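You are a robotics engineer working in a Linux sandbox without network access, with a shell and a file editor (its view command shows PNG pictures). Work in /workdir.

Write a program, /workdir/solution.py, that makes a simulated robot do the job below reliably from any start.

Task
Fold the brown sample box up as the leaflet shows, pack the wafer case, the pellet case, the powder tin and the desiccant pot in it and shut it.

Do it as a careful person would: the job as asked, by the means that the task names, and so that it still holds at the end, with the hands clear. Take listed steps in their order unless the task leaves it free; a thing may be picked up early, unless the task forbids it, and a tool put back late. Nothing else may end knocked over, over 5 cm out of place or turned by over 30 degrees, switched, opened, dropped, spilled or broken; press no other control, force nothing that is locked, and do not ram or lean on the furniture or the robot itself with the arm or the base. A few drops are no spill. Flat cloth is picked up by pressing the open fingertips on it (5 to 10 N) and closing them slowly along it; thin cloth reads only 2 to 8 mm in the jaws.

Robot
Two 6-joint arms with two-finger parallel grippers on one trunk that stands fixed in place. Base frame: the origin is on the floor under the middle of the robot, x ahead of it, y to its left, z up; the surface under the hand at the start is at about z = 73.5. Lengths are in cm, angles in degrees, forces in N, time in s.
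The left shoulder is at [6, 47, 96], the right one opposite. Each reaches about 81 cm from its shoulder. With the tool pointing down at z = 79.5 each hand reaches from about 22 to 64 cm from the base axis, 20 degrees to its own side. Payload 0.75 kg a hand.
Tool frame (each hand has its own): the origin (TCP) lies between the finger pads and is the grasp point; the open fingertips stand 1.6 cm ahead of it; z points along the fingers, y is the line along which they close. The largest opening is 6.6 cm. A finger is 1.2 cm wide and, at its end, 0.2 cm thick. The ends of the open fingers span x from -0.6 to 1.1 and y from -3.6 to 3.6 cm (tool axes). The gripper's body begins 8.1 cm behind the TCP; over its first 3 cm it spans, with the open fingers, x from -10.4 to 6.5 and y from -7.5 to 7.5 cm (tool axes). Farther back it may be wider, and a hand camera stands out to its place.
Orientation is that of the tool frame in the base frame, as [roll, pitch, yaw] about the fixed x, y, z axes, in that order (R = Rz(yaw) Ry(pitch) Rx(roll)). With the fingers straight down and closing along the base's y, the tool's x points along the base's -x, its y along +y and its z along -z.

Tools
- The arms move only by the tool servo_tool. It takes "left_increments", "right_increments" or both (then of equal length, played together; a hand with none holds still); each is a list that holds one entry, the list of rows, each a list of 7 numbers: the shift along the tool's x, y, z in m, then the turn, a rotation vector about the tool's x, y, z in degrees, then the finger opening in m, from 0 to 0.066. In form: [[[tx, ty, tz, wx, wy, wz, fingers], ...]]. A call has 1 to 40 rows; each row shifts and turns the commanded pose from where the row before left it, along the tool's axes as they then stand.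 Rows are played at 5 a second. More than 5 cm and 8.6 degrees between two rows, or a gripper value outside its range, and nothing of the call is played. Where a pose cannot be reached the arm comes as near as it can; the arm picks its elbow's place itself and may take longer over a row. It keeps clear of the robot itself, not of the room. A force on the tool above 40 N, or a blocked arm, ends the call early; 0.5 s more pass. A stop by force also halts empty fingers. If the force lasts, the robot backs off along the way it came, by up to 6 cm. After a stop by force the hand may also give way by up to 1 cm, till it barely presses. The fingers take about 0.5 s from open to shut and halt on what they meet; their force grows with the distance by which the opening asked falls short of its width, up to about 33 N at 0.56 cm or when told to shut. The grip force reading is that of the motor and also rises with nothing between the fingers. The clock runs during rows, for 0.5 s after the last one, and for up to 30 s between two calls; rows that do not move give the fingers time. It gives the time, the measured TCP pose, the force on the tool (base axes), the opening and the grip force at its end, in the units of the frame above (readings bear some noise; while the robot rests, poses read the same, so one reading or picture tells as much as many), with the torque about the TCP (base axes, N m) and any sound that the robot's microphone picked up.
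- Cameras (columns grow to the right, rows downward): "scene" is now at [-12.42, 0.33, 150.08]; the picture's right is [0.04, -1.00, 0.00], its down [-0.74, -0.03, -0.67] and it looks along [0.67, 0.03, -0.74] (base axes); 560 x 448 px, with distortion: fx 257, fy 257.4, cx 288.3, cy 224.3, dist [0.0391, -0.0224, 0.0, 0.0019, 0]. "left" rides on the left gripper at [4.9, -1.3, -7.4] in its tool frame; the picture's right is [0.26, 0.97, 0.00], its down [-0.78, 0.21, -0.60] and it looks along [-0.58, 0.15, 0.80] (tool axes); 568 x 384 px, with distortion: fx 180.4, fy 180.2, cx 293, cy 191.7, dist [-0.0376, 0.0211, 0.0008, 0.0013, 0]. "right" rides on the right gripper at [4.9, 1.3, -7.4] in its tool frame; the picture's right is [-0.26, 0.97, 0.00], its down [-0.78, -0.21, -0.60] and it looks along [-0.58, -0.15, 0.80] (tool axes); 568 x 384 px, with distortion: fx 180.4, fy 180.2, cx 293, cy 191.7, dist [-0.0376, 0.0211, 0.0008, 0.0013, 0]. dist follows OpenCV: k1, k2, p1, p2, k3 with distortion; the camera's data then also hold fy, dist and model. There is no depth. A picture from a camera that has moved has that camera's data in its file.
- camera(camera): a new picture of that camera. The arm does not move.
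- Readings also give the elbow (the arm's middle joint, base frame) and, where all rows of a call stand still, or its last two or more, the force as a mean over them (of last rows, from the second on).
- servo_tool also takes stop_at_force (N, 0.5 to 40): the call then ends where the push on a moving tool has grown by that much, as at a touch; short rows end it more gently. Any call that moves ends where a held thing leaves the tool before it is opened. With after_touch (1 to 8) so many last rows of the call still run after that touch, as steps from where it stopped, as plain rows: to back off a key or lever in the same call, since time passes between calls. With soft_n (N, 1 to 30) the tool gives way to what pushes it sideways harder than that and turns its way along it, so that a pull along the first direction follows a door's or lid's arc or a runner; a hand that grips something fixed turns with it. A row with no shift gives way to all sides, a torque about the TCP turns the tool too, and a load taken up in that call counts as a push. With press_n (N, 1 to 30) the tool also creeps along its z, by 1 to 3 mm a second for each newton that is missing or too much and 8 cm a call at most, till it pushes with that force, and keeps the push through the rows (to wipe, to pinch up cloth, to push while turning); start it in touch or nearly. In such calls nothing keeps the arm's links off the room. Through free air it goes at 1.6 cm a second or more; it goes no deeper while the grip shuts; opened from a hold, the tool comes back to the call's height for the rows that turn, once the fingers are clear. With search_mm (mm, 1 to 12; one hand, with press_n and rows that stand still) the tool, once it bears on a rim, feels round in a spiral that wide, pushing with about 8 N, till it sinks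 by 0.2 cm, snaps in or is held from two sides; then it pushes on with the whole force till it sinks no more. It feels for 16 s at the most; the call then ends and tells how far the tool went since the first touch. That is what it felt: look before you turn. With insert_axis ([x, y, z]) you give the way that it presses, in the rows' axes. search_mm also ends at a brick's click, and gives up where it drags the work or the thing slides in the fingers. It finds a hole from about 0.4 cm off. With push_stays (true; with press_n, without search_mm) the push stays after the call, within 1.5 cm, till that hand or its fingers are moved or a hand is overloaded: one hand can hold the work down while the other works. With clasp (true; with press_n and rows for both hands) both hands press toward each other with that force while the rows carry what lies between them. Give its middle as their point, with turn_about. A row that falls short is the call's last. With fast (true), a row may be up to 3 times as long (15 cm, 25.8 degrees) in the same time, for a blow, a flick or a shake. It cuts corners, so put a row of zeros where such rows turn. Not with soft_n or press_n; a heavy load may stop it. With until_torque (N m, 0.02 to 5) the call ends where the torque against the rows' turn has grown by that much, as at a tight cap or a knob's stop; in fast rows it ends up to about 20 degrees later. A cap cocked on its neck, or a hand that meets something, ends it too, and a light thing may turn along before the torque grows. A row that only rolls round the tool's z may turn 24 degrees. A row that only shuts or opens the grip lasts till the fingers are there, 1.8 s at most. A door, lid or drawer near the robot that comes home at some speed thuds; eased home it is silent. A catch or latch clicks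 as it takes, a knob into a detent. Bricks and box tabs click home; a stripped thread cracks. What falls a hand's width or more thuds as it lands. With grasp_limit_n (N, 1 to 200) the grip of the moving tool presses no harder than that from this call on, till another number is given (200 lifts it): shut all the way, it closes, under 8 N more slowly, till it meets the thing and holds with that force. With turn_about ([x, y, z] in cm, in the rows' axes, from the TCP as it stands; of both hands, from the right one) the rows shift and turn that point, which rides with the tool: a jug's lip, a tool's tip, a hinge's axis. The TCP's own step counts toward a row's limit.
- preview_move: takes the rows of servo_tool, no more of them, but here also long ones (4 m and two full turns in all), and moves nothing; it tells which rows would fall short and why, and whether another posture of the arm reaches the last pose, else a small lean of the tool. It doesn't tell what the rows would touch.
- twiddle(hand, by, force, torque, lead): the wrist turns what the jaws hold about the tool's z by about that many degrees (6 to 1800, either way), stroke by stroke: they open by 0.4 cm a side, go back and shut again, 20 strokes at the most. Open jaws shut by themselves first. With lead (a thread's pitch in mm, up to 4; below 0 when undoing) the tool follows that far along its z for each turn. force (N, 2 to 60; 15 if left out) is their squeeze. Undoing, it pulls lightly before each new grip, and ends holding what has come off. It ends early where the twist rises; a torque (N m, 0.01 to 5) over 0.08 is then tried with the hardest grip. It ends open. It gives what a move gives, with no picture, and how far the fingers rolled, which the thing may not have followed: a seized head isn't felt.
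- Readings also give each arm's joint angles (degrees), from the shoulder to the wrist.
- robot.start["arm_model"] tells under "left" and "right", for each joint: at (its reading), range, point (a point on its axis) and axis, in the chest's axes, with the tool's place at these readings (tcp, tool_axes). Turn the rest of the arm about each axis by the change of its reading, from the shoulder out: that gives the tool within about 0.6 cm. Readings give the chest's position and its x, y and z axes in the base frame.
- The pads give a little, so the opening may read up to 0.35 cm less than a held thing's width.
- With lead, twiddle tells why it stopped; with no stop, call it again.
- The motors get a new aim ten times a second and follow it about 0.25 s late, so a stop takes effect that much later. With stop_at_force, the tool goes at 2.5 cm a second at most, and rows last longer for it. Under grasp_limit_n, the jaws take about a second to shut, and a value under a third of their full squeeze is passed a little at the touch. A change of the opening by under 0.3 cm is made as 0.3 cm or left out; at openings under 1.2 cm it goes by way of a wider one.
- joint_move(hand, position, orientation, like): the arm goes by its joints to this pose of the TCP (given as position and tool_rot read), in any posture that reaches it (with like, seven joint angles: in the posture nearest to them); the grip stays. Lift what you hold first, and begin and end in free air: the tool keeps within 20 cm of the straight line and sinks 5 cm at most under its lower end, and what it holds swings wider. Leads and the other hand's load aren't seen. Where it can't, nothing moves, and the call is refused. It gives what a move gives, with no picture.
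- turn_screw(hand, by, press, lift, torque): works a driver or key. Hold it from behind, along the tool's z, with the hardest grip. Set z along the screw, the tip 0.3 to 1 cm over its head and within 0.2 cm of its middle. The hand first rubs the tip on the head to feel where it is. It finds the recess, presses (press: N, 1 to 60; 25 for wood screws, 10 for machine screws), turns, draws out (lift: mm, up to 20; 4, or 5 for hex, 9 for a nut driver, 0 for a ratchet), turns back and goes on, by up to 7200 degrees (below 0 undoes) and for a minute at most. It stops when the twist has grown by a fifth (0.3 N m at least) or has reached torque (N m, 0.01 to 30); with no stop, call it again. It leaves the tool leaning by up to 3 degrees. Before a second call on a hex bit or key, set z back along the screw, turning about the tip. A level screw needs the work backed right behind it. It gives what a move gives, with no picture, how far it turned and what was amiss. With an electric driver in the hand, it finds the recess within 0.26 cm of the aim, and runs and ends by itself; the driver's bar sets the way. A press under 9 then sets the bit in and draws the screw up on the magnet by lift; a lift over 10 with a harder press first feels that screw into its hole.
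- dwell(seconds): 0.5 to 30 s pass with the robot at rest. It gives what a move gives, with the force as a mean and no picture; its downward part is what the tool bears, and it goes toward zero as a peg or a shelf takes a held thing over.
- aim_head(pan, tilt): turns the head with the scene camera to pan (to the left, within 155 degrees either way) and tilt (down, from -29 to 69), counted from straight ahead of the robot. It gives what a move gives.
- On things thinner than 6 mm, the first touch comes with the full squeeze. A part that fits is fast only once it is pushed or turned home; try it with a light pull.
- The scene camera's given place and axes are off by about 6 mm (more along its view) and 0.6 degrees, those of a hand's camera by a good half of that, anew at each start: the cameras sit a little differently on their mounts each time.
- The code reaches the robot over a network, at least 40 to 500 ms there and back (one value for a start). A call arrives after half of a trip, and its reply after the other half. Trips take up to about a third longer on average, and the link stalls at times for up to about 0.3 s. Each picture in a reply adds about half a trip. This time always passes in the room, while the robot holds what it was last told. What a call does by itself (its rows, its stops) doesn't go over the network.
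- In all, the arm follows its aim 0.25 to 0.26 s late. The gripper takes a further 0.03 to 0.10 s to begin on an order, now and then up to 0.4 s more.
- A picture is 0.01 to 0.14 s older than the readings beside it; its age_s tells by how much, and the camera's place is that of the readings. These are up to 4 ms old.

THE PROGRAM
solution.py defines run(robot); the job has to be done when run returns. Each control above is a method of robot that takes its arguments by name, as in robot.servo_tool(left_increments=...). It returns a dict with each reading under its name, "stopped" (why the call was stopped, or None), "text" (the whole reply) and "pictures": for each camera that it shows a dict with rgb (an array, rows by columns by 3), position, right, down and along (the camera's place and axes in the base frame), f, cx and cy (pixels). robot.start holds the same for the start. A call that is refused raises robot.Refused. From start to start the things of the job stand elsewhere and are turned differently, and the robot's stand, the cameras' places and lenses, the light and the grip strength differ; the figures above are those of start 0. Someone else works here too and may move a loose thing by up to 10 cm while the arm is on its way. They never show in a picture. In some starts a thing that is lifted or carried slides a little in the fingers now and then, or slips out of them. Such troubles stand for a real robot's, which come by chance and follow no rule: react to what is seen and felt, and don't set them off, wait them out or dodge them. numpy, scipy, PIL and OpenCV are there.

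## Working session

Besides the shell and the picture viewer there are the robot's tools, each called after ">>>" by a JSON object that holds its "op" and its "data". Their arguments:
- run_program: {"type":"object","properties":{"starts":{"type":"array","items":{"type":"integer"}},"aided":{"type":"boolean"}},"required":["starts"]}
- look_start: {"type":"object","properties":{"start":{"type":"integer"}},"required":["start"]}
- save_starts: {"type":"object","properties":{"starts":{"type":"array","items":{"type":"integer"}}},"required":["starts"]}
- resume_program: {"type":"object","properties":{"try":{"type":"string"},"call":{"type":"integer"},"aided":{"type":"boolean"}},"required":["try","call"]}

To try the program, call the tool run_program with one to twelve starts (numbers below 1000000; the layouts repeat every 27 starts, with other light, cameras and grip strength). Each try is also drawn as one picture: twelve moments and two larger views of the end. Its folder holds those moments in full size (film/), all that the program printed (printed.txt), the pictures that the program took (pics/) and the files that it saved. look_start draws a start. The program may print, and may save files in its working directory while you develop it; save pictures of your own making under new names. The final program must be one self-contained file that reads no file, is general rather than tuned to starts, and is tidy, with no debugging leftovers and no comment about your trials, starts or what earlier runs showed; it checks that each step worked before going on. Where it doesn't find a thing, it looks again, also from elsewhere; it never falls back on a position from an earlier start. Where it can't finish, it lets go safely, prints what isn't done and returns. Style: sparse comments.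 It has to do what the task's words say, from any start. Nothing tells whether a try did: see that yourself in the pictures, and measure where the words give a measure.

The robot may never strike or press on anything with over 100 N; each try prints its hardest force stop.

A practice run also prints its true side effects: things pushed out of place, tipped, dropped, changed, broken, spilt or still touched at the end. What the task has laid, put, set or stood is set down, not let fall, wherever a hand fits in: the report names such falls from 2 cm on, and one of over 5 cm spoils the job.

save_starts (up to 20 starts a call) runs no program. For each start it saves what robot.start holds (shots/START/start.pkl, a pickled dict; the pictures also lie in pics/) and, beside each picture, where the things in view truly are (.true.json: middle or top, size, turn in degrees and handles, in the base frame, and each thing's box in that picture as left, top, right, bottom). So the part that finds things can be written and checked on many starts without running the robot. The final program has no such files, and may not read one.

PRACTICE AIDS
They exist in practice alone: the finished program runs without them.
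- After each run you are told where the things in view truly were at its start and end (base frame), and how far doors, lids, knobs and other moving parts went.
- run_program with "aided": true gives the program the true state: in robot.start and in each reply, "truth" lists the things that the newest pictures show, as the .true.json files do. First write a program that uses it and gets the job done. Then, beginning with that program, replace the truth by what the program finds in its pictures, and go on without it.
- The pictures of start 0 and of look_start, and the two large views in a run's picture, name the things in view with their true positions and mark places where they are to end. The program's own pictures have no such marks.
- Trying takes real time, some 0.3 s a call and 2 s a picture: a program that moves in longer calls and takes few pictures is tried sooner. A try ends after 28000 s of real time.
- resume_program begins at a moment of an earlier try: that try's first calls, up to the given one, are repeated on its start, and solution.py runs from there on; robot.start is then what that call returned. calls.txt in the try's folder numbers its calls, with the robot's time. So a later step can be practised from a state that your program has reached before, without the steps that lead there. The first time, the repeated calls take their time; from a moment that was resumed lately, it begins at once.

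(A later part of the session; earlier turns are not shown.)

```bash
cd /workdir && ls && wc -l *.py && cat core.py geo.py
```

```text
__pycache__
armfit.py
ba.pkl
ba.py
cal1.pkl
cal1.py
cal2.py
calib.pkl
calib2.pkl
cam.py
core.py
dev.py
e.py
exp1.py
exp10.py
exp11.py
exp12.py
exp2.py
exp3.py
exp4.py
exp5.py
exp6.py
exp7.py
exp8.py
exp9.py
f.sh
feas.py
fit0.py
fold.py
fr1.py
fr2.py
geo.py
gf.sh
grid.py
kin.py
kin0.py
lay.py
lg.sh
lib0.py
mk.py
mk.sh
mock.py
mosaic.py
pics
plot.py
pv.py
pv2.py
runs
shape.py
sheet.py
shots
sim.py
solution.py
start0
stiff.py
tr.sh
two.sh
v
    29 armfit.py
    76 ba.py
    29 cal1.py
    34 cal2.py
    22 cam.py
   223 core.py
    85 dev.py
    43 e.py
    41 exp1.py
    40 exp10.py
    42 exp11.py
    18 exp12.py
    22 exp2.py
    28 exp3.py
    27 exp4.py
    12 exp5.py
    19 exp6.py
    26 exp7.py
    32 exp8.py
    36 exp9.py
    42 feas.py
    52 fit0.py
   384 fold.py
    14 fr1.py
    28 fr2.py
    60 geo.py
    14 grid.py
    48 kin.py
    16 kin0.py
    11 lay.py
    62 lib0.py
    12 mk.py
    36 mock.py
    17 mosaic.py
    17 plot.py
    34 pv.py
    13 pv2.py
    20 shape.py
    18 sheet.py
   154 sim.py
   755 solution.py
    31 stiff.py
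  2722 total
import cv2
import numpy as np
from scipy.spatial.transform import Rotation

TABLE = 73.5
UP = np.array([0., 0., 1.])
TIP = np.array([.3, 0., 1.6])


def unit(v):
    v = np.asarray(v, float)
    return v / np.linalg.norm(v, axis=-1, keepdims=True)


def turn(axis, degrees=None):
    """Rotation about an axis, or by a rotation vector in degrees."""
    v = np.asarray(axis, float) if degrees is None else unit(axis) * degrees
    return cv2.Rodrigues(np.radians(v))[0]


def rx(a):
    return turn([a, 0, 0])


def ry(a):
    return turn([0, a, 0])


def rz(a):
    return turn([0, 0, a])


def rotvec(R):
    return Rotation.from_matrix(R).as_rotvec(degrees=True)


def sin(a):
    return np.sin(np.radians(a))


def cos(a):
    return np.cos(np.radians(a))


def atan2(y, x):
    return np.degrees(np.arctan2(y, x))


def wrap(a):
    return (a + 180) % 360 - 180


def hand(across, tilt, side, lean):
    """Tool axes that close along `across`, tilted that way, with the camera on `side` and leaning there."""
    z = -(cos(lean) * (sin(tilt) * across + cos(tilt) * UP) + sin(lean) * side)
    x = unit(side - z * (z @ side))
    return np.array([x, np.cross(z, x), z]).T


def finger(R, towards, gap):
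    """The tip of the finger that lies `towards` a direction, in tool axes."""
    return TIP + [0, np.sign(R[:, 1] @ towards) * gap / 2, 0]


DOWN = np.diag([-1., 1., -1.])


class Failed(Exception):
    pass


# ---------------------------------------------------------------- arms

LOW = np.array([-175, -104, 14, -175, -105, -175.])
HIGH = np.array([175, 70, 178, 175, 126, 175.])
STIFFNESS = np.array([1.35, 5.5, 5.5, 1.15, 2.5, 0.2])      # N m per degree
SAG = np.array([0, 0.6, 0.2, 0, 0.2, 0])
DEAD_BAND = np.array([0.03, 0.62, 0.4, 0.25, 0.28, 0.1])
UPPER_ARM, FOREARM, HAND = np.array([5.955, 0, 30]), 30., 19.97


class Arm:
    """One arm. `error` holds its joint offsets, camera mount and base offset, as seen by its camera."""

    def __init__(self, name, reading):
        self.name = name
        self.sign = -1 if name == 'left' else 1
        self.shoulder = np.array([6., -47. * self.sign, 96.])
        self.error = np.zeros(18)
        self.read(reading)
        self.gap = 6.6
        self.sent = (np.array(reading[name + '_position']) + [0, 0, .4], DOWN)
        self.aim, self.pull, self.slack = self.q.copy(), self.q.copy(), np.zeros(6)
        self.push, self.trim = np.zeros(3), np.zeros(6)

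    def read(self, reading):
        n = self.name
        self.read_pose = (np.array(reading[n + '_position'], float),
                          Rotation.from_euler('xyz', reading[n + '_tool_rot'], degrees=True).as_matrix())
        self.q = np.array(reading[n + '_joint angles'], float)[[0, 1, 3, 4, 5, 6]]
        self.force = np.array(reading[n + '_contact_force'], float)
        self.opening, self.grip = reading[n + '_finger_gap'], reading[n + '_grasp_force']

    def halted(self):
        self.sent, self.aim, self.pull = self.read_pose, self.q.copy(), self.q.copy()
        self.slack, self.push = np.zeros(6), np.zeros(3)

    def chain(self, q):
        """Nominal TCP place and axes, and each joint's axis and a point on it."""
        s = self.sign
        R1 = rz(s * q[0])
        R2 = R1 @ ry(q[1])
        R3 = R2 @ ry(q[2])
        R4 = R3 @ rz(s * q[3])
        R5 = R4 @ ry(q[4])
        elbow = self.shoulder + R2 @ UPPER_ARM
        wrist = elbow + FOREARM * R3[:, 2]
        axes = np.array([s * UP, R1[:, 1], R1[:, 1], s * R3[:, 2], R4[:, 1], s * R5[:, 2]])
        points = np.array([self.shoulder, self.shoulder, elbow, wrist, wrist, wrist])
        return wrist + HAND * R5[:, 2], R5 @ rz(s * q[5]), axes, points

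    def place(self, q, error=None):
        """True TCP place and axes at these joint readings."""
        e = self.error if error is None else error
        p, R = self.chain(q + e[:6])[:2]
        B = turn(e[15:])
        return self.shoulder + e[12:15] + B @ (p - self.shoulder), B @ R

    def joints(self, p, R, near):
        """Joint readings that put the TCP there, in the posture nearest to `near`; None if out of reach."""
        e, s = self.error, self.sign
        B = turn(e[15:]).T
        R = B @ R
        w = B @ (p - self.shoulder - e[12:15]) - HAND * R[:, 2]
        upper = np.linalg.norm(UPPER_ARM)
        c = (w @ w - upper ** 2 - FOREARM ** 2) / (2 * upper * FOREARM)
        if abs(c) > 1:
            return None
        bend, kink, waist = np.degrees(np.arccos(c)), atan2(UPPER_ARM[0], UPPER_ARM[2]), atan2(w[1], w[0])
        q1 = atan2(np.hypot(w[0], w[1]), w[2]) - atan2(FOREARM * sin(bend), upper + FOREARM * c) - kink
        M = (rz(waist) @ ry(q1 + bend + kink)).T @ R
        q3, q4 = s * atan2(M[1, 2], M[0, 2]), np.degrees(np.arccos(np.clip(M[2, 2], -1, 1)))
        q5 = s * atan2(M[2, 1], -M[2, 0])
        options = np.array([[s * waist, q1, bend + kink, q3, q4, q5],
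                            [s * waist, q1, bend + kink, q3 + 180, -q4, q5 + 180]]) - e[:6]
        options = near + wrap(options - near)
        return options[np.abs(options - near)[:, 3:5].sum(1).argmin()]

    def tip(self, point=TIP):
        p, R = self.place(self.q)
        return p + R @ point

    def aimed(self, point=TIP):
        p, R = self.place(self.aim)
        return p + R @ point, R

    def row(self, q, push, gap, point):
        """Rows that take the joints to q and bear with `push`, allowing for their give and friction."""
        p, R, axes, points = self.chain(q)
        pull = q + (np.cross(axes, p + R @ point - points) @ push) / 100 / STIFFNESS
        self.slack = np.clip(self.slack + (pull - self.pull) / .15, -1, 1)
        self.aim, self.pull, self.push, self.gap = q, pull, push, gap
        p, R = self.chain(pull - SAG + DEAD_BAND * self.slack + self.trim)[:2]
        p0, R0 = self.sent
        self.sent = (p, R)
        w = rotvec(R0.T @ R)
        n = int(max(np.linalg.norm(p - p0) / 4.95, np.linalg.norm(w) / 8.55)) + 1
        return [[*((R0 @ turn(w * i / n)).T @ (p - p0) / n / 100), *(w / n), gap / 100] for i in range(n)]

    def rows(self, ways):
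        out = []
        for way in ways:
            p0, R0 = self.aimed(way.point)
            f0 = self.push
            p1 = p0 if way.p is None else np.asarray(way.p, float)
            w = np.zeros(3) if way.R is None else rotvec(R0.T @ way.R)
            f1 = np.zeros(3) if way.push is None else np.asarray(way.push, float)
            g0, g1 = self.gap, self.gap if way.gap is None else float(np.clip(way.gap, 0, 6.6))
            n = int(max(np.linalg.norm(p1 - p0) / way.step, np.linalg.norm(w) / 7.5, way.rows - .5)) + 1
            for k in np.arange(1, n + 1) / n:
                R = R0 @ turn(w * k)
                q = self.joints(p0 + (p1 - p0) * k - R @ way.point, R, self.aim)
                if q is None or (q < LOW).any() or (q > HIGH).any():
                    raise Failed('the %s hand cannot reach %s %s' % (self.name, p1.round(1), q))
                gap = g0 + (g1 - g0) * k
                if k < 1 and min(abs(gap - self.gap), abs(gap - g1)) < .31:
                    gap = self.gap
                out += self.row(q, f0 + (f1 - f0) * k, gap, way.point)
        return [[float(x) for x in r] for r in out]


class Way:
    """A waypoint for a point of the hand; `step` is in cm per row, `push` the force to bear with."""

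    def __init__(self, p=None, R=None, gap=None, push=None, step=3.5, rows=1, point=TIP):
        self.p, self.R, self.gap, self.push = p, R, gap, push
        self.step, self.rows, self.point = step, rows, np.asarray(point, float)


class Body:
    def __init__(self, robot):
        self.robot = robot
        self.left, self.right = Arm('left', robot.start), Arm('right', robot.start)

    def move(self, *plans, **options):
        """Plays (arm, waypoints) pairs together."""
        rows = {arm: arm.rows(ways) for arm, ways in plans}
        n = max(map(len, rows.values()))
        for arm, r in rows.items():
            r += [[0., 0., 0., 0., 0., 0., arm.gap / 100]] * (n - len(r))
        for i in range(0, n, 40):
            reply = self.robot.servo_tool(**{a.name + '_increments': [r[i:i + 40]] for a, r in rows.items()}, **options)
            self.left.read(reply)
            self.right.read(reply)
            self.note(reply, rows)
            if reply['stopped']:
                for arm in rows:
                    arm.halted()
                raise Failed('a move was stopped: %s' % reply['stopped'])
        return reply

    def note(self, reply, rows):
        pass


# ---------------------------------------------------------------- the box

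CARD = .25


def panels():
    """Each panel's parent, crease (a point and the axis that folds it up) and outline in the flat blank.

    u runs across the blank, v from the front wall towards the lid."""
    def both(half):
        return half + [(-u, v) for u, v in half[::-1]]
    out = {'base': (None, None, None, both([(8.1, -7.68), (8.1, 7.63)]))}
    for name, parent, v, half in (('front', 'base', -7.68, [(8.22, -7.68), (8.22, -12.5)]),
                                  ('top', 'front', -12.5, [(7.91, -12.5), (7.87, -13.2)]),
                                  ('inner', 'top', -13.2, [(7.87, -13.2), (7.6, -17.8)]),
                                  ('back', 'base', 7.63, [(8.12, 7.63), (8.12, 12.4)]),
                                  ('lid', 'back', 12.4, [(7.88, 12.4), (7.88, 26.7)]),
                                  ('flap', 'lid', 26.7, [(7.25, 26.7), (6.05, 30.68)])):
        out[name] = (parent, (0, v), (np.sign(v), 0), both(half))
    for s, n in ((-1, 'near '), (1, 'far ')):
        for name, parent, point, axis, outline in (
                ('side', 'base', (8.1, 0), (0, -s), [(8.1, -7.3), (12.95, -7.3), (12.95, 7.22), (8.1, 7.22)]),
                ('front ear', n + 'side', (0, -7.35), (-1, 0),
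                 [(8.5, -7.35), (8.5, -13.37), (11.8, -13.37), (12.77, -11.35), (12.77, -7.35)]),
                ('back ear', n + 'side', (0, 7.3), (1, 0),
                 [(8.5, 7.3), (12.77, 7.3), (12.77, 10.75), (11.8, 12.8), (8.5, 12.8)]),
                ('wing', 'lid', (7.75, 0), (0, -s), [(7.8, 13.0), (8.7, 13.28), (9.75, 14.13), (10.65, 15.37),
                                                     (11.7, 17.4), (11.7, 24.5), (7.8, 26.03)])):
            out[n + name] = (parent, (s * point[0], point[1]), axis, [(s * u, v) for u, v in outline])
    return out


PANELS = panels()


class Box:
    """Where the box is and how far its creases are folded. `lid` is 1 with the lid to the left, else -1."""

    def __init__(self, x, y, yaw, lid):
        self.pose, self.lid = np.array([x, y, yaw], float), lid
        self.angle = dict.fromkeys(PANELS, 0.)

    @property
    def axes(self):
        return rz(self.pose[2]) * [1, self.lid, 1]

    def at(self, u, v, h=0.):
        return np.array([*self.pose[:2], TABLE]) + self.axes @ [u, v, h]

    def on(self, panel, points, **angles):
        """Where points (u, v, height over the card's middle) of the flat blank go with their panel."""
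        points = np.array(points, float)
        while panel != 'base':
            parent, point, axis, _ = PANELS[panel]
            pivot = np.array([*point, 0])
            points = (points - pivot) @ turn([*axis, 0], angles.get(panel, self.angle[panel])).T + pivot
            panel = parent
        return points @ self.axes.T + self.at(0, 0, CARD / 2)
```

```bash
cd /workdir && cat fold.py
```

```text
# ---------------------------------------------------------------- the job

PLACE = (41.5, -6.2, -5.)
CREASE = 3.8e-4     # N m per degree and cm


def rest(angle):
    """The angle that a crease springs back to."""
    return .555 * angle - 4.2


class Job:
    def __init__(self, robot):
        self.robot, self.body = robot, Body(robot)
        self.move = self.body.move

    def assign(self, box):
        self.box = box
        self.fore, self.aft = (self.body.right, self.body.left)[::box.lid]

    def axes(self):
        return self.box.axes.T[:2]

    def upright(self, arm, lean=0., tilt=0.):
        """Closing across the box, leaning to the arm's own end of it."""
        U, V = self.axes()
        return hand(U, tilt, V if arm is self.aft else -V, lean)

    def rise(self, arm, height):
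        p = arm.aimed()[0]
        return [Way(rows=2)] * bool(arm.push.any()) + [Way([p[0], p[1], max(p[2], TABLE + height)])]

    def hold(self, arm, u, v, lean, force=18, height=CARD, gap=6.6):
        R, at = self.upright(arm, lean), self.box.at
        height += .45 * sin(lean)
        return arm, self.rise(arm, 9) + [Way(at(u, v, 9), R, gap), Way(at(u, v, height + 1.2)),
                                         Way(at(u, v, height), step=.5), Way(push=-force * UP, rows=4)]

    def prop(self, arm, u, v, tilt, force=18):
        U, V = self.axes()
        at, R = self.box.at, hand(V if arm is self.aft else -V, tilt, -U, 0)
        return arm, self.rise(arm, 9) + [Way(at(u, v, 9), R, 0), Way(at(u, v, 1.5)),
                                         Way(at(u, v, CARD + .1), step=.5), Way(push=-force * UP, rows=4)]

    def brace(self, force=18):
        """Clamps the near side upright and bears down, which holds the box and stops the front wall."""
        arm, at = self.aft, self.box.at
        R = self.upright(arm, 32, -15)
        self.move((arm, self.rise(arm, 9) + [Way(at(-10, 2, 8), R, 5), Way(at(-8.9, 1, 2.8), step=1.5),
                                             Way(at(-8.4, .5, 1.3), gap=3, rows=2), Way(gap=0, rows=6), Way(rows=2),
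                                             Way(at(-8.2, .5, .6), push=-force * UP, rows=4)]), grasp_limit_n=25)

    def pinch_up(self, arm, hinge, out, side, length, lean=0.):
        """Starts a flat flap: one finger stands beside its crease, the other lifts it by its edge."""
        hinge, out, side = self.box.at(*hinge), self.box.axes @ [*out, 0], self.box.axes @ [*side, 0]
        gap, press = min(6.6, length + 2.2), -22 * UP - 3 * out
        R = hand(out, 4.5, side, lean)
        outer, edge = finger(R, out, gap), hinge + length * out
        foot = edge - (gap + .25) * out + CARD * UP
        ways = self.rise(arm, 7) + [
            Way(edge + .9 * out + 7 * UP, R, gap, point=outer), Way(edge + .9 * out + 1.2 * UP, point=outer),
            Way(edge + .9 * out, push=-2 * UP, step=.5, point=outer),
            Way(edge - .25 * out, push=-2 * UP - 3 * out, step=.4, point=outer), Way(push=press, rows=4)]
        self.move((arm, ways))
        ways = []
        for tilt in 3, 1.9, .8, -.3, -1.4:
            gap -= .32
            inner = finger(R, -out, max(gap, length + .8))
            ways += [Way(foot, hand(out, tilt, side, lean), gap, press, point=inner), Way(push=press, point=inner)]
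        self.move((arm, ways), grasp_limit_n=7)
        self.move((arm, [Way(foot, hand(out, -22, side, lean), push=press, rows=6, point=inner)]))
        self.snap('pinched')
        self.move((arm, [Way(push=press / 4, rows=2, point=inner), Way(gap=length + 1.4, point=inner),
                         Way(foot + .7 * UP + .4 * out, point=inner),
                         Way(edge + .8 * out + 3.8 * UP, rows=2, point=finger(R, out, length + 1.4))]))

    def start_flap(self, arm, name, *where):
        for _ in range(3):
            self.pinch_up(arm, *where)
            if self.look('started', name) > 5:
                return

    def sweep(self, arm, hinge, out, side, length, width, top, tilt=30., lean=0., late=(10., 25.), gap=4.):
        """Goes under a started flap and bends it over to `top` degrees."""
        hinge, out, side = self.box.at(*hinge), self.box.axes @ [*out, 0], self.box.axes @ [*side, 0]
        R = hand(out, tilt, side, lean)
        outer = finger(R, out, gap)
        edge, low, r = hinge + length * out, .45 * sin(lean) * UP, length - 1.1

        def arc(a, r, R=None, step=.8):
            normal = cos(a) * UP - sin(a) * out
            force = CREASE * width * (.445 * a + 12.6) / (r if a > 70 else length) * 100
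            return Way(hinge + .12 * UP + r * (cos(a) * out + sin(a) * UP) - .12 * normal + low * abs(cos(a)), R,
                       push=force * normal, step=step, point=outer)
        self.move((arm, [Way(edge + 1.2 * out + 2.5 * UP, R, gap, point=outer), Way(edge + 1.2 * out + UP, point=outer),
                         Way(edge + 1.2 * out + low, push=-UP, step=.5, point=outer),
                         Way(edge - .7 * out + low, push=-UP - 1.5 * out, step=.5, point=outer),
                         arc(15, length - .9, step=.5), arc(35, length - 1.1, step=.6),
                         arc(60, r, hand(out, late[0], side, late[1]), .6)] +
                   [arc(a, r) for a in np.linspace(60, top, 7)[1:]] + [arc(top, r)]), grasp_limit_n=200)
        self.snap('swept')
        back = [arc(a, r, step=1.5) for a in np.linspace(top, rest(top) - 25, 5)[1:]]
        for way, k in zip(back, (.6, .3, 0, 0)):
            way.push = way.push * k
        self.move((arm, back + [Way(back[-1].p + 5 * UP, point=outer)]))

    def fold_side(self, s):
        name = 'far side' if s > 0 else 'near side'
        U, V = self.axes()
        self.move((self.aft, self.rise(self.aft, 9) + [Way(self.box.at(0, 14, 10), hand(V, 35, -U, 0))]))
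        self.start_flap(self.fore, name, (8.1 * s, -5.5), (s, 0), (0, -1), 4.85)
        U, V = self.axes()
        lean = 28 if s > 0 else 5
        self.move((self.fore, [Way(self.box.at(11 * s, -6, 7), hand(s * U, 20, -V, lean))]))
        self.move(self.prop(self.aft, -2 * s, 5, 35))
        self.sweep(self.fore, (8.1 * s, -4.5), (s, 0), (0, -1), 4.85, 17, 158,
                   *((22, 28, (10, 25)) if s > 0 else (26, 5, (5, 15))))
        self.box.angle[name] = 80
        self.look(name)

    def fold_wing(self, s):
        U, V = self.axes()
        self.move((self.fore, self.rise(self.fore, 10) + [Way(self.box.at(0, 3, 10), hand(-V, 22, -U, 0))]))
        if s:
            hinge, out, side, length = (7.75 * s, 23), (s, 0), (0, 1), 3.95
        else:
            hinge, out, side, length = (-3, 26.7), (0, 1), (-1, 0), 3.98
        self.start_flap(self.aft, {1: 'far wing', -1: 'near wing', 0: 'flap'}[s], hinge, out, side, length)
        tilt, lean, late = {1: (22, 28, (10, 28)), -1: (26, 10, (8, 20)), 0: (30, 0, (28, 0))}[s]
        A = self.box.axes
        self.move((self.aft, [Way(self.box.at(*np.add(hinge, np.multiply(out, 3.5)), 6), hand(A @ [*out, 0], tilt, A @ [*side, 0], lean))]))
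        self.move(self.prop(self.fore, -2.5 * s, 16.5 if s else 15, 22, 22))
        self.sweep(self.aft, hinge, out, side, length, 13 if s else 6, 178 if s else 110, tilt, lean, late)
        self.move((self.aft, self.rise(self.aft, 9) + [Way(self.box.at(0, 30, 12), hand(V, 22, -U, 0))]))
        self.part(-3, 30)
        self.look('wing')

    def nudge(self, arm, s):
        """Takes up the slack that folding the ears has left in a side's crease."""
        R, name = self.upright(arm, 25, -10 * s), 'far side' if s > 0 else 'near side'

        def spot(a):
            return self.box.on(name, [s * 12, -4.5, -.4], **{name: a})
        self.move((arm, self.rise(arm, 8) + [Way(spot(50) + 4 * UP, R, 0), Way(spot(50), step=1.5), Way(spot(75)),
                                             Way(spot(97), step=.6), Way(spot(60), step=1), Way(spot(60) + 5 * UP)]))

    def fold_ear(self, arm, s, start=-60):
        end = 1 if arm is self.aft else -1
        near = 'far ' if s > 0 else 'near '
        name = near + ('back ear' if end > 0 else 'front ear')

        def spot(a):
            return self.box.on(name, [s * 11.1, end * 11.4, -.5], **{name: a})
        R = self.upright(arm, 30, -15 if s > 0 else 0)
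        ways = self.rise(arm, 8) + [Way(spot(start) + 5 * UP, R, 0), Way(spot(start), step=1.5)]
        ways += [Way(spot(a), step=1.2) for a in np.arange(170, start, -21)[::-1]]
        self.move((arm, ways))
        self.snap(name)
        self.move((arm, [Way(spot(a), step=2) for a in np.linspace(150, 65, 5)] + [Way(spot(65) + 5 * UP)]))
        self.box.angle[name] = 85

    def fold_ears(self):
        self.move((self.aft, self.rise(self.aft, 9) + [Way(self.box.at(0, 15, 10))]))
        self.move(self.prop(self.fore, 0, -5, 35))
        for s in (1, -1):
            self.fold_ear(self.aft, s)
        self.move((self.fore, self.rise(self.fore, 10) + [Way(self.box.at(0, -16, 10))]))
        self.look('back ears')
        self.move(self.prop(self.aft, 0, 3.3, 35))
        for s in (1, -1):
            self.fold_ear(self.fore, s)
            self.nudge(self.fore, s)
        self.look('front ears')

    def lean_on_ridge(self):
        U, V = self.axes()
        at = self.box.at
        self.move((self.fore, self.rise(self.fore, 8) + [
            Way(at(0, -7, 7.5), hand(-V, 46, -U, 0), 0), Way(at(0, -6.5, 6), step=1), Way(at(0, -6.5, 5.1), step=.4),
            Way(push=2 * V - 16 * UP, rows=4)]))

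    def again(self):
        self.box.angle['far side'] = self.box.angle['near side'] = 90
        self.lean_on_ridge()
        self.fold_ear(self.aft, 1, 55)
        self.part()
        self.look('again')

    def nudges(self):
        for s in (1, -1):
            self.nudge(self.fore, s)
        self.look('nudged')

    def part(self, fore=-12, aft=22, height=12):
        U, V = self.axes()
        self.move(*[(arm, self.rise(arm, height) + [Way(self.box.at(0, v, height), hand(side, 22, -U, 0))])
                    for arm, v, side in ((self.fore, fore, -V), (self.aft, aft, V))])

    def shift(self, *place):
        for i in range(3):
            d = np.array(place) - self.box.pose
            if np.abs(d[:2]).max() < .6 and abs(d[2]) < 1.6:
                break
            self.part(-3, 20, 10)
            self.move(self.prop(self.aft, 0, 20, 15, 10), self.prop(self.fore, 0, -1, 18, 10))
            goal, plans = Box(*place, self.box.lid), []
            for arm, u, v in (self.fore, 0, -1), (self.aft, 0, 20):
                p = goal.at(u, v, CARD + .1)
                f = unit(p - self.box.at(u, v, CARD + .1)) * 5 - 10 * UP
                plans.append((arm, [Way(push=f), Way(p, push=f, rows=10), Way(push=f, rows=2), Way(rows=2), Way(p + 9 * UP)]))
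            self.move(*plans)
            self.look('shifted')

    def on_wall(self, front, top, inner, tilt, gap, r, force, towards=1, clear=0., step=.8):
        """A fingertip on the outer face of the inner wall, r from its crease."""
        U, V = self.axes()
        R = hand(-V, tilt, -U, 0)
        a = front + top + inner
        return Way(self.box.on('inner', [3.5, -13.2 - r, -.25 - clear], front=front, top=top, inner=inner), R, gap,
                   force * (cos(a) * UP + sin(a) * V), step=step, point=finger(R, towards * V, gap))

    def stand_side(self, tilt):
        R = self.upright(self.aft, 32, tilt)
        return self.aft, [Way(self.box.at(-8.1, .5, .6), R, push=self.aft.push, rows=6)]

    def raise_front(self):
        arm, push = self.fore, self.on_wall
        U, V = self.axes()
        self.move((arm, self.rise(arm, 9) + [Way(self.box.at(0, -17, 9), hand(-V, 4, -U, 0), 6.6)]))
        self.brace()
        self.look('braced')
        if P.get('pinch', 1):
            self.start_flap(arm, 'inner', (0, -13.2), (0, -1), (-1, 0), 4.6)
        else:
            self.cheat('inner', 8), self.cheat('top', 4)
        U, V = self.axes()
        at = self.box.at
        R = hand(-V, 32, -U, 0)
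        outer = finger(R, -V, 4)
        r = P.get('r', 3.6)
        self.move((arm, [Way(at(3.5, -19.5, 3), R, 4, point=outer), Way(at(3.5, -19.5, 1), point=outer),
                         Way(at(3.5, -19.5), push=-UP, step=.5, point=outer),
                         Way(at(3.5, -17.2), push=-UP + V, step=.5, point=outer)] +
                   [push(*a, 32, 4, r, f, -1) for *a, f in ((8, 3, 5, 1), (25, 6, 7, 1), (50, 9, 10, 1.5), (78, 10, 11, 2))]),
                  grasp_limit_n=200)
        self.snap('up')
        self.move(self.stand_side(P.get('bt', 1)))
        self.snap('stood')
        self.move((arm, [push(90, 22, 19, 32, 2, r, 4, -1), push(90, 45, 20, 28, 1, r, 5, -1)]))
        self.snap('open')
        self.move((arm, [push(90, 63, 20, 22, 1, r, 5, -1), push(88, P.get('t1', 84), 22, 15, 1, r, 6, -1)]))
        self.snap('down')
        self.move((arm, [push(88, 60, 12, 22, 1, r, 1, -1, step=1.2), push(80, 45, 8, 32, 1, r, 0, -1, step=1.2),
                         push(45, 42, 6, 40, 1, r, 0, -1, 1, 1.5), Way(at(3.5, -17, 7))]))
        self.look('half')

    def roll_front(self):
        arm, push = self.fore, self.on_wall
        U, V = self.axes()
        at = self.box.at
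        r = P.get('r2', 3.4)
        self.move((arm, [push(40, 30, 10, 42, 4.5, r, 0, clear=2, step=2), push(47, 40, 10, 42, 4.5, r, 0),
                         push(70, 50, 12, 40, 5, r, 2), push(88, 55, 15, 32, 6, r, 4)]), grasp_limit_n=200)
        self.snap('up2')
        self.move((arm, [push(88, 80, 20, 20, 6, r, 6)]))
        self.snap('a')
        self.move((arm, [push(85, 90, 35, 10, 5, r, 7)]))
        self.snap('b')
        self.move((arm, [push(87, 90, 58, 3, 3.2, r, 7)]))
        self.snap('c')
        h = 1.3
        self.move((arm, [Way(at(3.5, -7.33, h), hand(-V, 0, -U, 0), gap=1.8, push=2 * V, rows=3), Way(gap=0, push=2 * V, rows=3),
                         Way(at(3.5, -7.33, h + .4), push=2 * V + 3 * UP, rows=3), Way(push=2 * V + 3 * UP, rows=2)]))
        self.snap('d')
        self.move((arm, [Way(at(3.5, -7.33, h - .5), push=2 * V - 22 * UP, rows=6), Way(push=2 * V - 22 * UP)]), grasp_limit_n=14)
        self.snap('pulled')
        self.move((arm, [Way(push=-4 * UP, rows=2), Way(gap=3, rows=4), Way(at(3.5, -7.33, 8))]))
        if self.look('free', 'inner') < 170:
            raise Failed('sprung')
        self.move((arm, [Way(at(1.5, -7.15, 7), self.upright(arm, 3), 5), Way(at(1.5, -7.15, 5), step=.5), Way(push=-12 * UP, rows=3)]))
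        self.snap('pressed')
        self.move((arm, [Way(push=-24 * UP, rows=3)]))
        self.snap('pressed')
        self.move((arm, [Way(rows=2), Way(at(3.5, -7.33, 10))]))
        self.look('front')
        self.move((self.aft, [Way(rows=2), Way(gap=3, rows=2), Way(at(-8.1, 3, 9))]))

    def pack(self, name):
        width, u, v = {'wafer case': (4.6, -2.8, 3.2), 'pellet case': (3.6, 3.2, 3.2), 'powder tin': (4.4, -2.8, -2.3),
                       'desiccant pot': (3.6, 3.2, -2.3)}[name]
        p, yaw = self.find(name)
        arm = self.body.left if p[1] > 0 else self.body.right
        U, V = self.axes()
        lean = 18 if arm is self.aft else 10
        R = self.upright(arm, lean)
        want = atan2(*(arm.shoulder - p)[1::-1]) - atan2(R[1, 0], R[0, 0])
        if 'case' in name:
            step = 90 if name == 'wafer case' else 180
            base = yaw + 90 - self.box.pose[2]
            want = base + np.round((want - base) / step) * step
        S = rz(want) @ R
        low = .45 + .45 * sin(lean)
        point = TIP - [0, 0, .7]
        spot = np.array([p[0], p[1], TABLE + low + .7])
        self.move((arm, self.rise(arm, 12) + [Way(spot + 11 * UP, S, 6.6, point=point), Way(spot + 3 * UP, point=point),
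                                              Way(spot, step=1, point=point), Way(rows=1, point=point),
                                              Way(gap=width - 1.5, rows=4, point=point), Way(rows=2, point=point),
                                              Way(spot + 11 * UP, point=point)]), grasp_limit_n=12)
        self.snap('picked')
        goal = self.box.at(u, v, CARD + low + .7)
        self.move((arm, [Way(goal + 10 * UP, R, point=point), Way(goal + 5 * UP, point=point), Way(goal + UP, step=1.5, point=point),
                         Way(goal, push=-3 * UP, step=.4, point=point), Way(push=-3 * UP, rows=1, point=point)]))
        self.move((arm, [Way(gap=arm.opening + .8, rows=2, point=point), Way(goal + 6 * UP, step=1.5, point=point),
                         Way(goal + 11 * UP + (12 if arm is self.aft else -12) * V, point=point)]))
        self.look('packed')

    def on_lid(self, back, lid, tilt, gap, r, force, clear=0., step=1.2):
        """The lower fingertip on the outer face of the lid, r from its crease."""
        U, V = self.axes()
        R, a = hand(V, tilt, -U, 0), back + lid
        return Way(self.box.on('lid', [-2, 12.4 + r, -.25 - clear], back=back, lid=lid), R, gap,
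                   force * (cos(a) * UP - sin(a) * V), step=step, point=finger(R, V, gap))

    def raise_back(self):
        U, V = self.axes()
        at, arm, push = self.box.at, self.aft, self.on_lid
        self.part()
        R = hand(-V, -3, -U, 0)
        self.move((self.fore, [Way(at(0, -7.33, 8), R, 2.6), Way(at(0, -7.33, 3.6), step=1.5), Way(gap=0, rows=4), Way(rows=2),
                               Way(push=3 * V - 15 * UP, rows=4)]), grasp_limit_n=30)
        R = self.upright(arm, 10, 4)

        def spot(a):
            return self.box.on('near wing', [-9.4, 21.5, 0], back=.78 * a, lid=.22 * a, **{'near wing': 93})
        self.move((arm, [Way(spot(0) + 6 * UP, R, 3), Way(spot(0), step=1.5), Way(gap=0, rows=4), Way(rows=2)] +
                   [Way(spot(a), R=self.upright(arm, 10 - a / 2, 4), push=1.5 * UP, step=1) for a in (10, 25, 40, 52)]), grasp_limit_n=8)
        self.snap('lifted')
        self.move((arm, [Way(spot(22), self.upright(arm, 0, 4), step=1.5), Way(gap=3, rows=2), Way(spot(22) + 7 * UP - 2 * V)]))
        self.look('ajar')
        self.move((arm, [Way(at(0, 29, 15), hand(V, 35, -U, 0), 6.6), push(2, 0, 42, 6.6, 17, 0, step=3), push(2, 0, 42, 6.6, 12.6, 0)] +
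                   [push(*a, 42, 6.6, 12.6, 1) for a in ((8, 3), (20, 6), (35, 10), (55, 12), (75, 13), (89, 16))]), grasp_limit_n=200)
        self.snap('back up')
        self.move((arm, [push(70, 12, 40, 6.6, 13, 0, step=2), push(45, 6, 40, 6.6, 13, 0, step=2), push(38, 4, 40, 6.6, 13, 0, 1.5, 2)]))
        self.look('back')

    def astride(self, lid, flap, r, force, gap=None, tilt=None, clear=0., step=1.):
        """One fingertip on the lid, r from its crease, the other on the flap."""
        U, V = self.axes()
        top = self.box.on('lid', [1.5, 12.4 + r, -.15], back=89, lid=lid)
        span = top - self.box.on('flap', [1.5, 29.5, -.15], back=89, lid=lid, flap=flap)
        gap = np.linalg.norm(span) if gap is None else gap
        R = hand(-V, atan2(span[2], span @ V) if tilt is None else tilt, -U, 0)
        return Way(top + clear * (UP - V / 7), R, gap, force[0] * V - force[1] * UP, step=step, point=finger(R, V, gap))

    def shut_lid(self):
        U, V = self.axes()
        at, aft, fore, push, pinch = self.box.at, self.aft, self.fore, self.on_lid, self.astride
        self.move((fore, [Way(rows=2), Way(gap=2.6, rows=2)]))
        self.lean_on_ridge()
        self.move((aft, [push(*a, t, g, r, 1.5) for *a, t, g, r in (
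            (50, 8, 42, 6.6, 12.5), (70, 12, 46, 6.6, 12.5), (89, 18, 54, 6.6, 12.2), (90, 38, 57, 6.6, 11.5),
            (90, 46, 57, 0, 10.5))]))
        self.snap('over')
        self.move((fore, [Way(rows=2), Way(at(0, -11, 8)), Way(at(1.5, -12, 16), hand(-V, 20, -U, 0)),
                          pinch(55, 73, 12.3, (0, 0), 6.6, 12, 4, 2.5)]))
        self.move((aft, [push(90, 55, 55, 0, 10.3, 1.8)]))
        self.move((fore, [pinch(55, 73, 12.3, (0, 1), 6.6, 12), pinch(64, 73, 12.3, (0, 1.5), 6.6, 12)]))
        self.snap('handed')
        self.move((aft, [push(90, 55, 55, 0, 9, 0, 1.5), Way(at(1.5, 11, 9), hand(V, 40, -U, 0), step=2),
                         Way(at(1.5, 10, 3.6), step=2), Way(at(1.5, 8.1, 3.6), push=-V, step=.5)]))
        self.snap('backed')
        back = Way(at(1.5, 8.1, 3.6), push=-2 * V, rows=5)
        self.move((fore, [pinch(64, 60, 12.2, (0, 1.5)), pinch(65, 85, 12, (1.5, 2), step=.3), pinch(67, 110, 11.8, (2, 3), step=.25)]),
                  (aft, [Way(push=-V, rows=3), back]), grasp_limit_n=200)
        self.snap('bent')
        self.move((fore, [pinch(80, 110, 11.6, (2, 3), step=.5)]))
        self.snap('entered')
        self.move((fore, [pinch(82, 90, 11.6, (1, 3), 4.2, 18), pinch(84, 90, 11.6, (0, 4), 6.6, 0),
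                          pinch(91, 90, 11.6, (0, 8), 6.6, 0, step=.4), pinch(91, 90, 11.6, (0, 8), 6.6, 0)]))
        self.snap('home')
        self.move((fore, [Way(rows=2), Way(at(0, -10, 13))]), (aft, [Way(rows=2), Way(at(0, 14, 10))]))
        self.look('shut')
```

```bash
cd /workdir && cat dev.py mk.py tr.sh lg.sh f.sh
```

```text
# ---- dev helpers
import pickle,os
P=eval('dict(%s)'%os.environ.get('P','')); TABLE+=float(os.environ.get('DH',0))
np.set_printoptions(precision=2, suppress=True, linewidth=200)
STD = ('time','left_','right_','chest','head pan','left joints','right joints')
def say(*a):
    with open('log.txt','a') as f: print(*a,file=f)
def _note(self, o, rows):
    ex=' | '.join(l for l in o['text'].split('\n') if not l.startswith(STD))[:200]
    for a in rows:
        p,R=a.aimed(); R2=a.place(a.q)[1]
        say('%.1f'%o['time'],a.name[0],('# '+ex) if ex else '','aim',p-[0,0,TABLE],'err',a.tip()-p,'rot',rotvec(R2@R.T).round(1),'push',a.push.round(0),'F',a.force.round(0),'gap',a.opening,o[a.name+'_grasp_force'])
    with open('log.pkl','ab') as f: pickle.dump(([dict(name=a.name,aim=a.aim,pull=a.pull,slack=a.slack,sent=a.sent,push=a.push,q=a.q,error=a.error,moved=a in rows) for a in (self.left,self.right)],{k:v for k,v in o.items() if k not in('pictures',)}),f)
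Body.note=_note
def short(n): return n[17:].replace('left ','L').replace('right ','R').replace(' ','').replace('front','f').replace('back','b').replace('wall','W').replace('lidw','w').replace('lidf','f')
def truth(o,tag=''):
    t=o.get('truth') or []
    b=[x for x in t if x['name']=='brown sample box']
    ang={short(x['name']):x['now'] for x in t if 'now' in x}
    say('   TRUTH',tag,*['%s %s %s'%(x['centre'],x['yaw'],x['tilt']) for x in b],*['%s=%.0f'%kv for kv in sorted(ang.items()) if abs(kv[1])>1.5])
    if 'pack' in tag or 'pick' in tag or 'shut' in tag: say('   TRUTH',*['%s %s'%(x['name'][:3],np.round(x['centre'],1)) for x in t if x['name'][-4:] in('case',' tin',' pot')])
    if not b: return None,None,ang
    return np.array(b[0]['centre']),b[0]['yaw'],ang
CAL={(5,'left'):[0.09,0.3,0.08,-0.93,-1.25,3.26,0.09,0.27,0.04,-0.21,-0.17,-0.07,-0.49,-0.17,-0.02,0.2,-0.3,0],
(5,'right'):[1.04,0.82,-0.81,-3.27,1.94,0.34,-0.19,0.43,0.06,-0.11,-0.06,-0.05,0.38,0.02,-0.19,-0.07,-0.05,0.03],
(10,'left'):[0.14,0.17,-0.07,0.34,-2.54,-1.28,0.18,-0.19,-0.05,-0.26,0.06,0.03,-0.55,0.19,0.03,0.02,-0.03,0],
(10,'right'):[0.38,0.14,0.35,-1.41,-1.68,-0.59,0.18,0.2,-0.15,0.18,0,-0.02,-0.59,0.1,-0.19,-0.24,-0.42,0.01],
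(23,'left'):[0.96,-0.03,-0.16,-1.15,-2.01,-0.39,-0.07,0.12,0.22,-0.01,0.19,-0.01,-0.46,0.38,-0.14,0.12,0.14,-0.03],
(23,'right'):[-0.67,0.27,-0.68,0.81,5.48,-1.01,0.12,0.15,0.09,-0.4,-0.24,-0.03,1.19,-0.13,-0.11,0.33,0.73,-0.02]}
def which(robot):
    c=[x for x in robot.start['truth'] if x['name']=='brown sample box'][0]['centre']
    return {(46.3, 3.4): 5, (48.3, -6.6): 10, (45.5, -1.0): 23}[tuple(c[:2])]
class Counter:
    def __init__(s,r,n): s.r,s.n,s.start=r,n,r.start
    def __getattr__(s,k):
        v=getattr(s.r,k)
        if k not in('servo_tool','camera','dwell','aim_head','joint_move'): return v
        def g(*a,**kw): s.n+=1; return v(*a,**kw)
        return g
class Dev(Job):
    def snap(s,tag='',cam=None):
        if (s.robot.local is True) and not tag.startswith('_'): s.robot.view(tag)
        return truth(s.robot.camera(camera=cam or s.last.name),tag)
    def look(s,tag='',name=None):
        c,yaw,a=s.snap('_'+tag)
        if c is None: c,yaw,a=s.snap('_'+tag,'scene')
        s.box.pose=np.array([c[0],c[1],yaw])+eval(os.environ.get('OFF','0'))
        if name=='inner': return a.get('innerW',0)+a.get('Wtop',0)
        if name: return a.get(name.replace('far ','R').replace('near ','L'),0)
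    def find(s,name):
        t=[x for x in s.robot.camera(camera='scene')['truth'] if x['name']==name] or [x for x in s.robot.start['truth'] if x['name']==name]
        return np.array(t[0]['centre']),t[0]['yaw']
    def cheat(s,k,v):
        if (s.robot.local is True): s.robot.cheat(k,v)
    def drag(s):
        for i in range(3):
            d=np.array(PLACE)-s.box.pose
            if np.abs(d[:2]).max()<.6 and abs(d[2])<1.6: break
            s.move(s.hold(s.fore,0,-4,25,8),s.hold(s.aft,0,16,25,8))
            goal=Box(*PLACE,s.box.lid); U,V=goal.axes.T[:2]; Q=[]
            for a,v,side in((s.fore,-4,-V),(s.aft,16,V)):
                p=goal.at(0,v,.44); f=unit(p-s.box.at(0,v,.44))*4
                Q.append((a,[Way(push=f-8*UP),Way(p,hand(U,0,side,25),push=f-8*UP,rows=14),Way(push=f-8*UP,rows=2),Way(rows=2),Way(p+8*UP)]))
            s.move(*Q); s.look('dragged')
def run(robot):
    import base64
    st=pickle.loads(base64.b64decode(RESUME)) if RESUME else None
    robot=Counter(robot,st['n'] if st else 0); J=Dev(robot); B=J.body; J.last=B.right
    mv=J.move
    def move(*p,**k): J.last=p[0][0]; return mv(*p,**k)
    J.move=move
    if st:
        for a in(B.left,B.right): a.__dict__.update(st[a.name])
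        J.assign(Box(*st['pose'],1)); J.box.angle=st['angle']
    else:
        if not (robot.local is True):
            for a in (B.left,B.right): a.error=np.array(CAL[which(robot),a.name],float)
        c,yaw,_=truth(robot.start); J.assign(Box(c[0],c[1],yaw,1))
    try:
        for name in STAGES:
            say('# STAGE',name,'call',robot.n)
            with open('stages.pkl','ab') as f: pickle.dump(dict(stage=name,n=robot.n,pose=J.box.pose,angle=J.box.angle,left=B.left.__dict__,right=B.right.__dict__),f)
            if name!='end': eval('J.'+name)
    except Failed as e: say('FAILED',e); print('FAILED',e)
"""mk.py 'stage;stage' [RUN STAGE]"""
import sys,pickle,base64,glob,py_compile
res=None
if len(sys.argv)>2:
    run=glob.glob('runs/'+sys.argv[2]+'*')[0]
    with open(run+'/stages.pkl','rb') as f:
        while True:
            st=pickle.load(f)
            if st['stage']==sys.argv[3]: break
    res=base64.b64encode(pickle.dumps(st)); print('resume',run,'call',st['n'])
src=''.join(open(f).read() for f in('core.py','geo.py','fold.py','dev.py'))+'\nRESUME=%r\nSTAGES=%r\n'%(res,sys.argv[1].split(';')+['end'])
open('solution.py','w').write(src); py_compile.compile('solution.py',doraise=True)
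#!/bin/bash
r=$(ls -d runs/${1:-}* | tail -1); grep -E "TRUTH|#|FAIL" $r/log.txt | sed "s/rot \[[^]]*\]//; s/  */ /g; s/${DROP:-zzz}//g; s/ TRUTH //; s/, 73.[67]\]/]/" | cut -c1-${W:-150}
#!/bin/bash
cat runs/$1/log.txt | sed 's/rot \[[^]]*\]//; s/  */ /g' | cut -c1-${2:-130}
sed 's/[LR]fear=[0-9]* //g; s/[LR]side=[0-9]* //g; s/fW=[0-9]* //; s/innerW=[0-9]*//; s/Wtop=[0-9]* //; s/TRUTH//; s/rot \[[^]]*\]//; s/  */ /g' | cut -c1-${1:-140}
```

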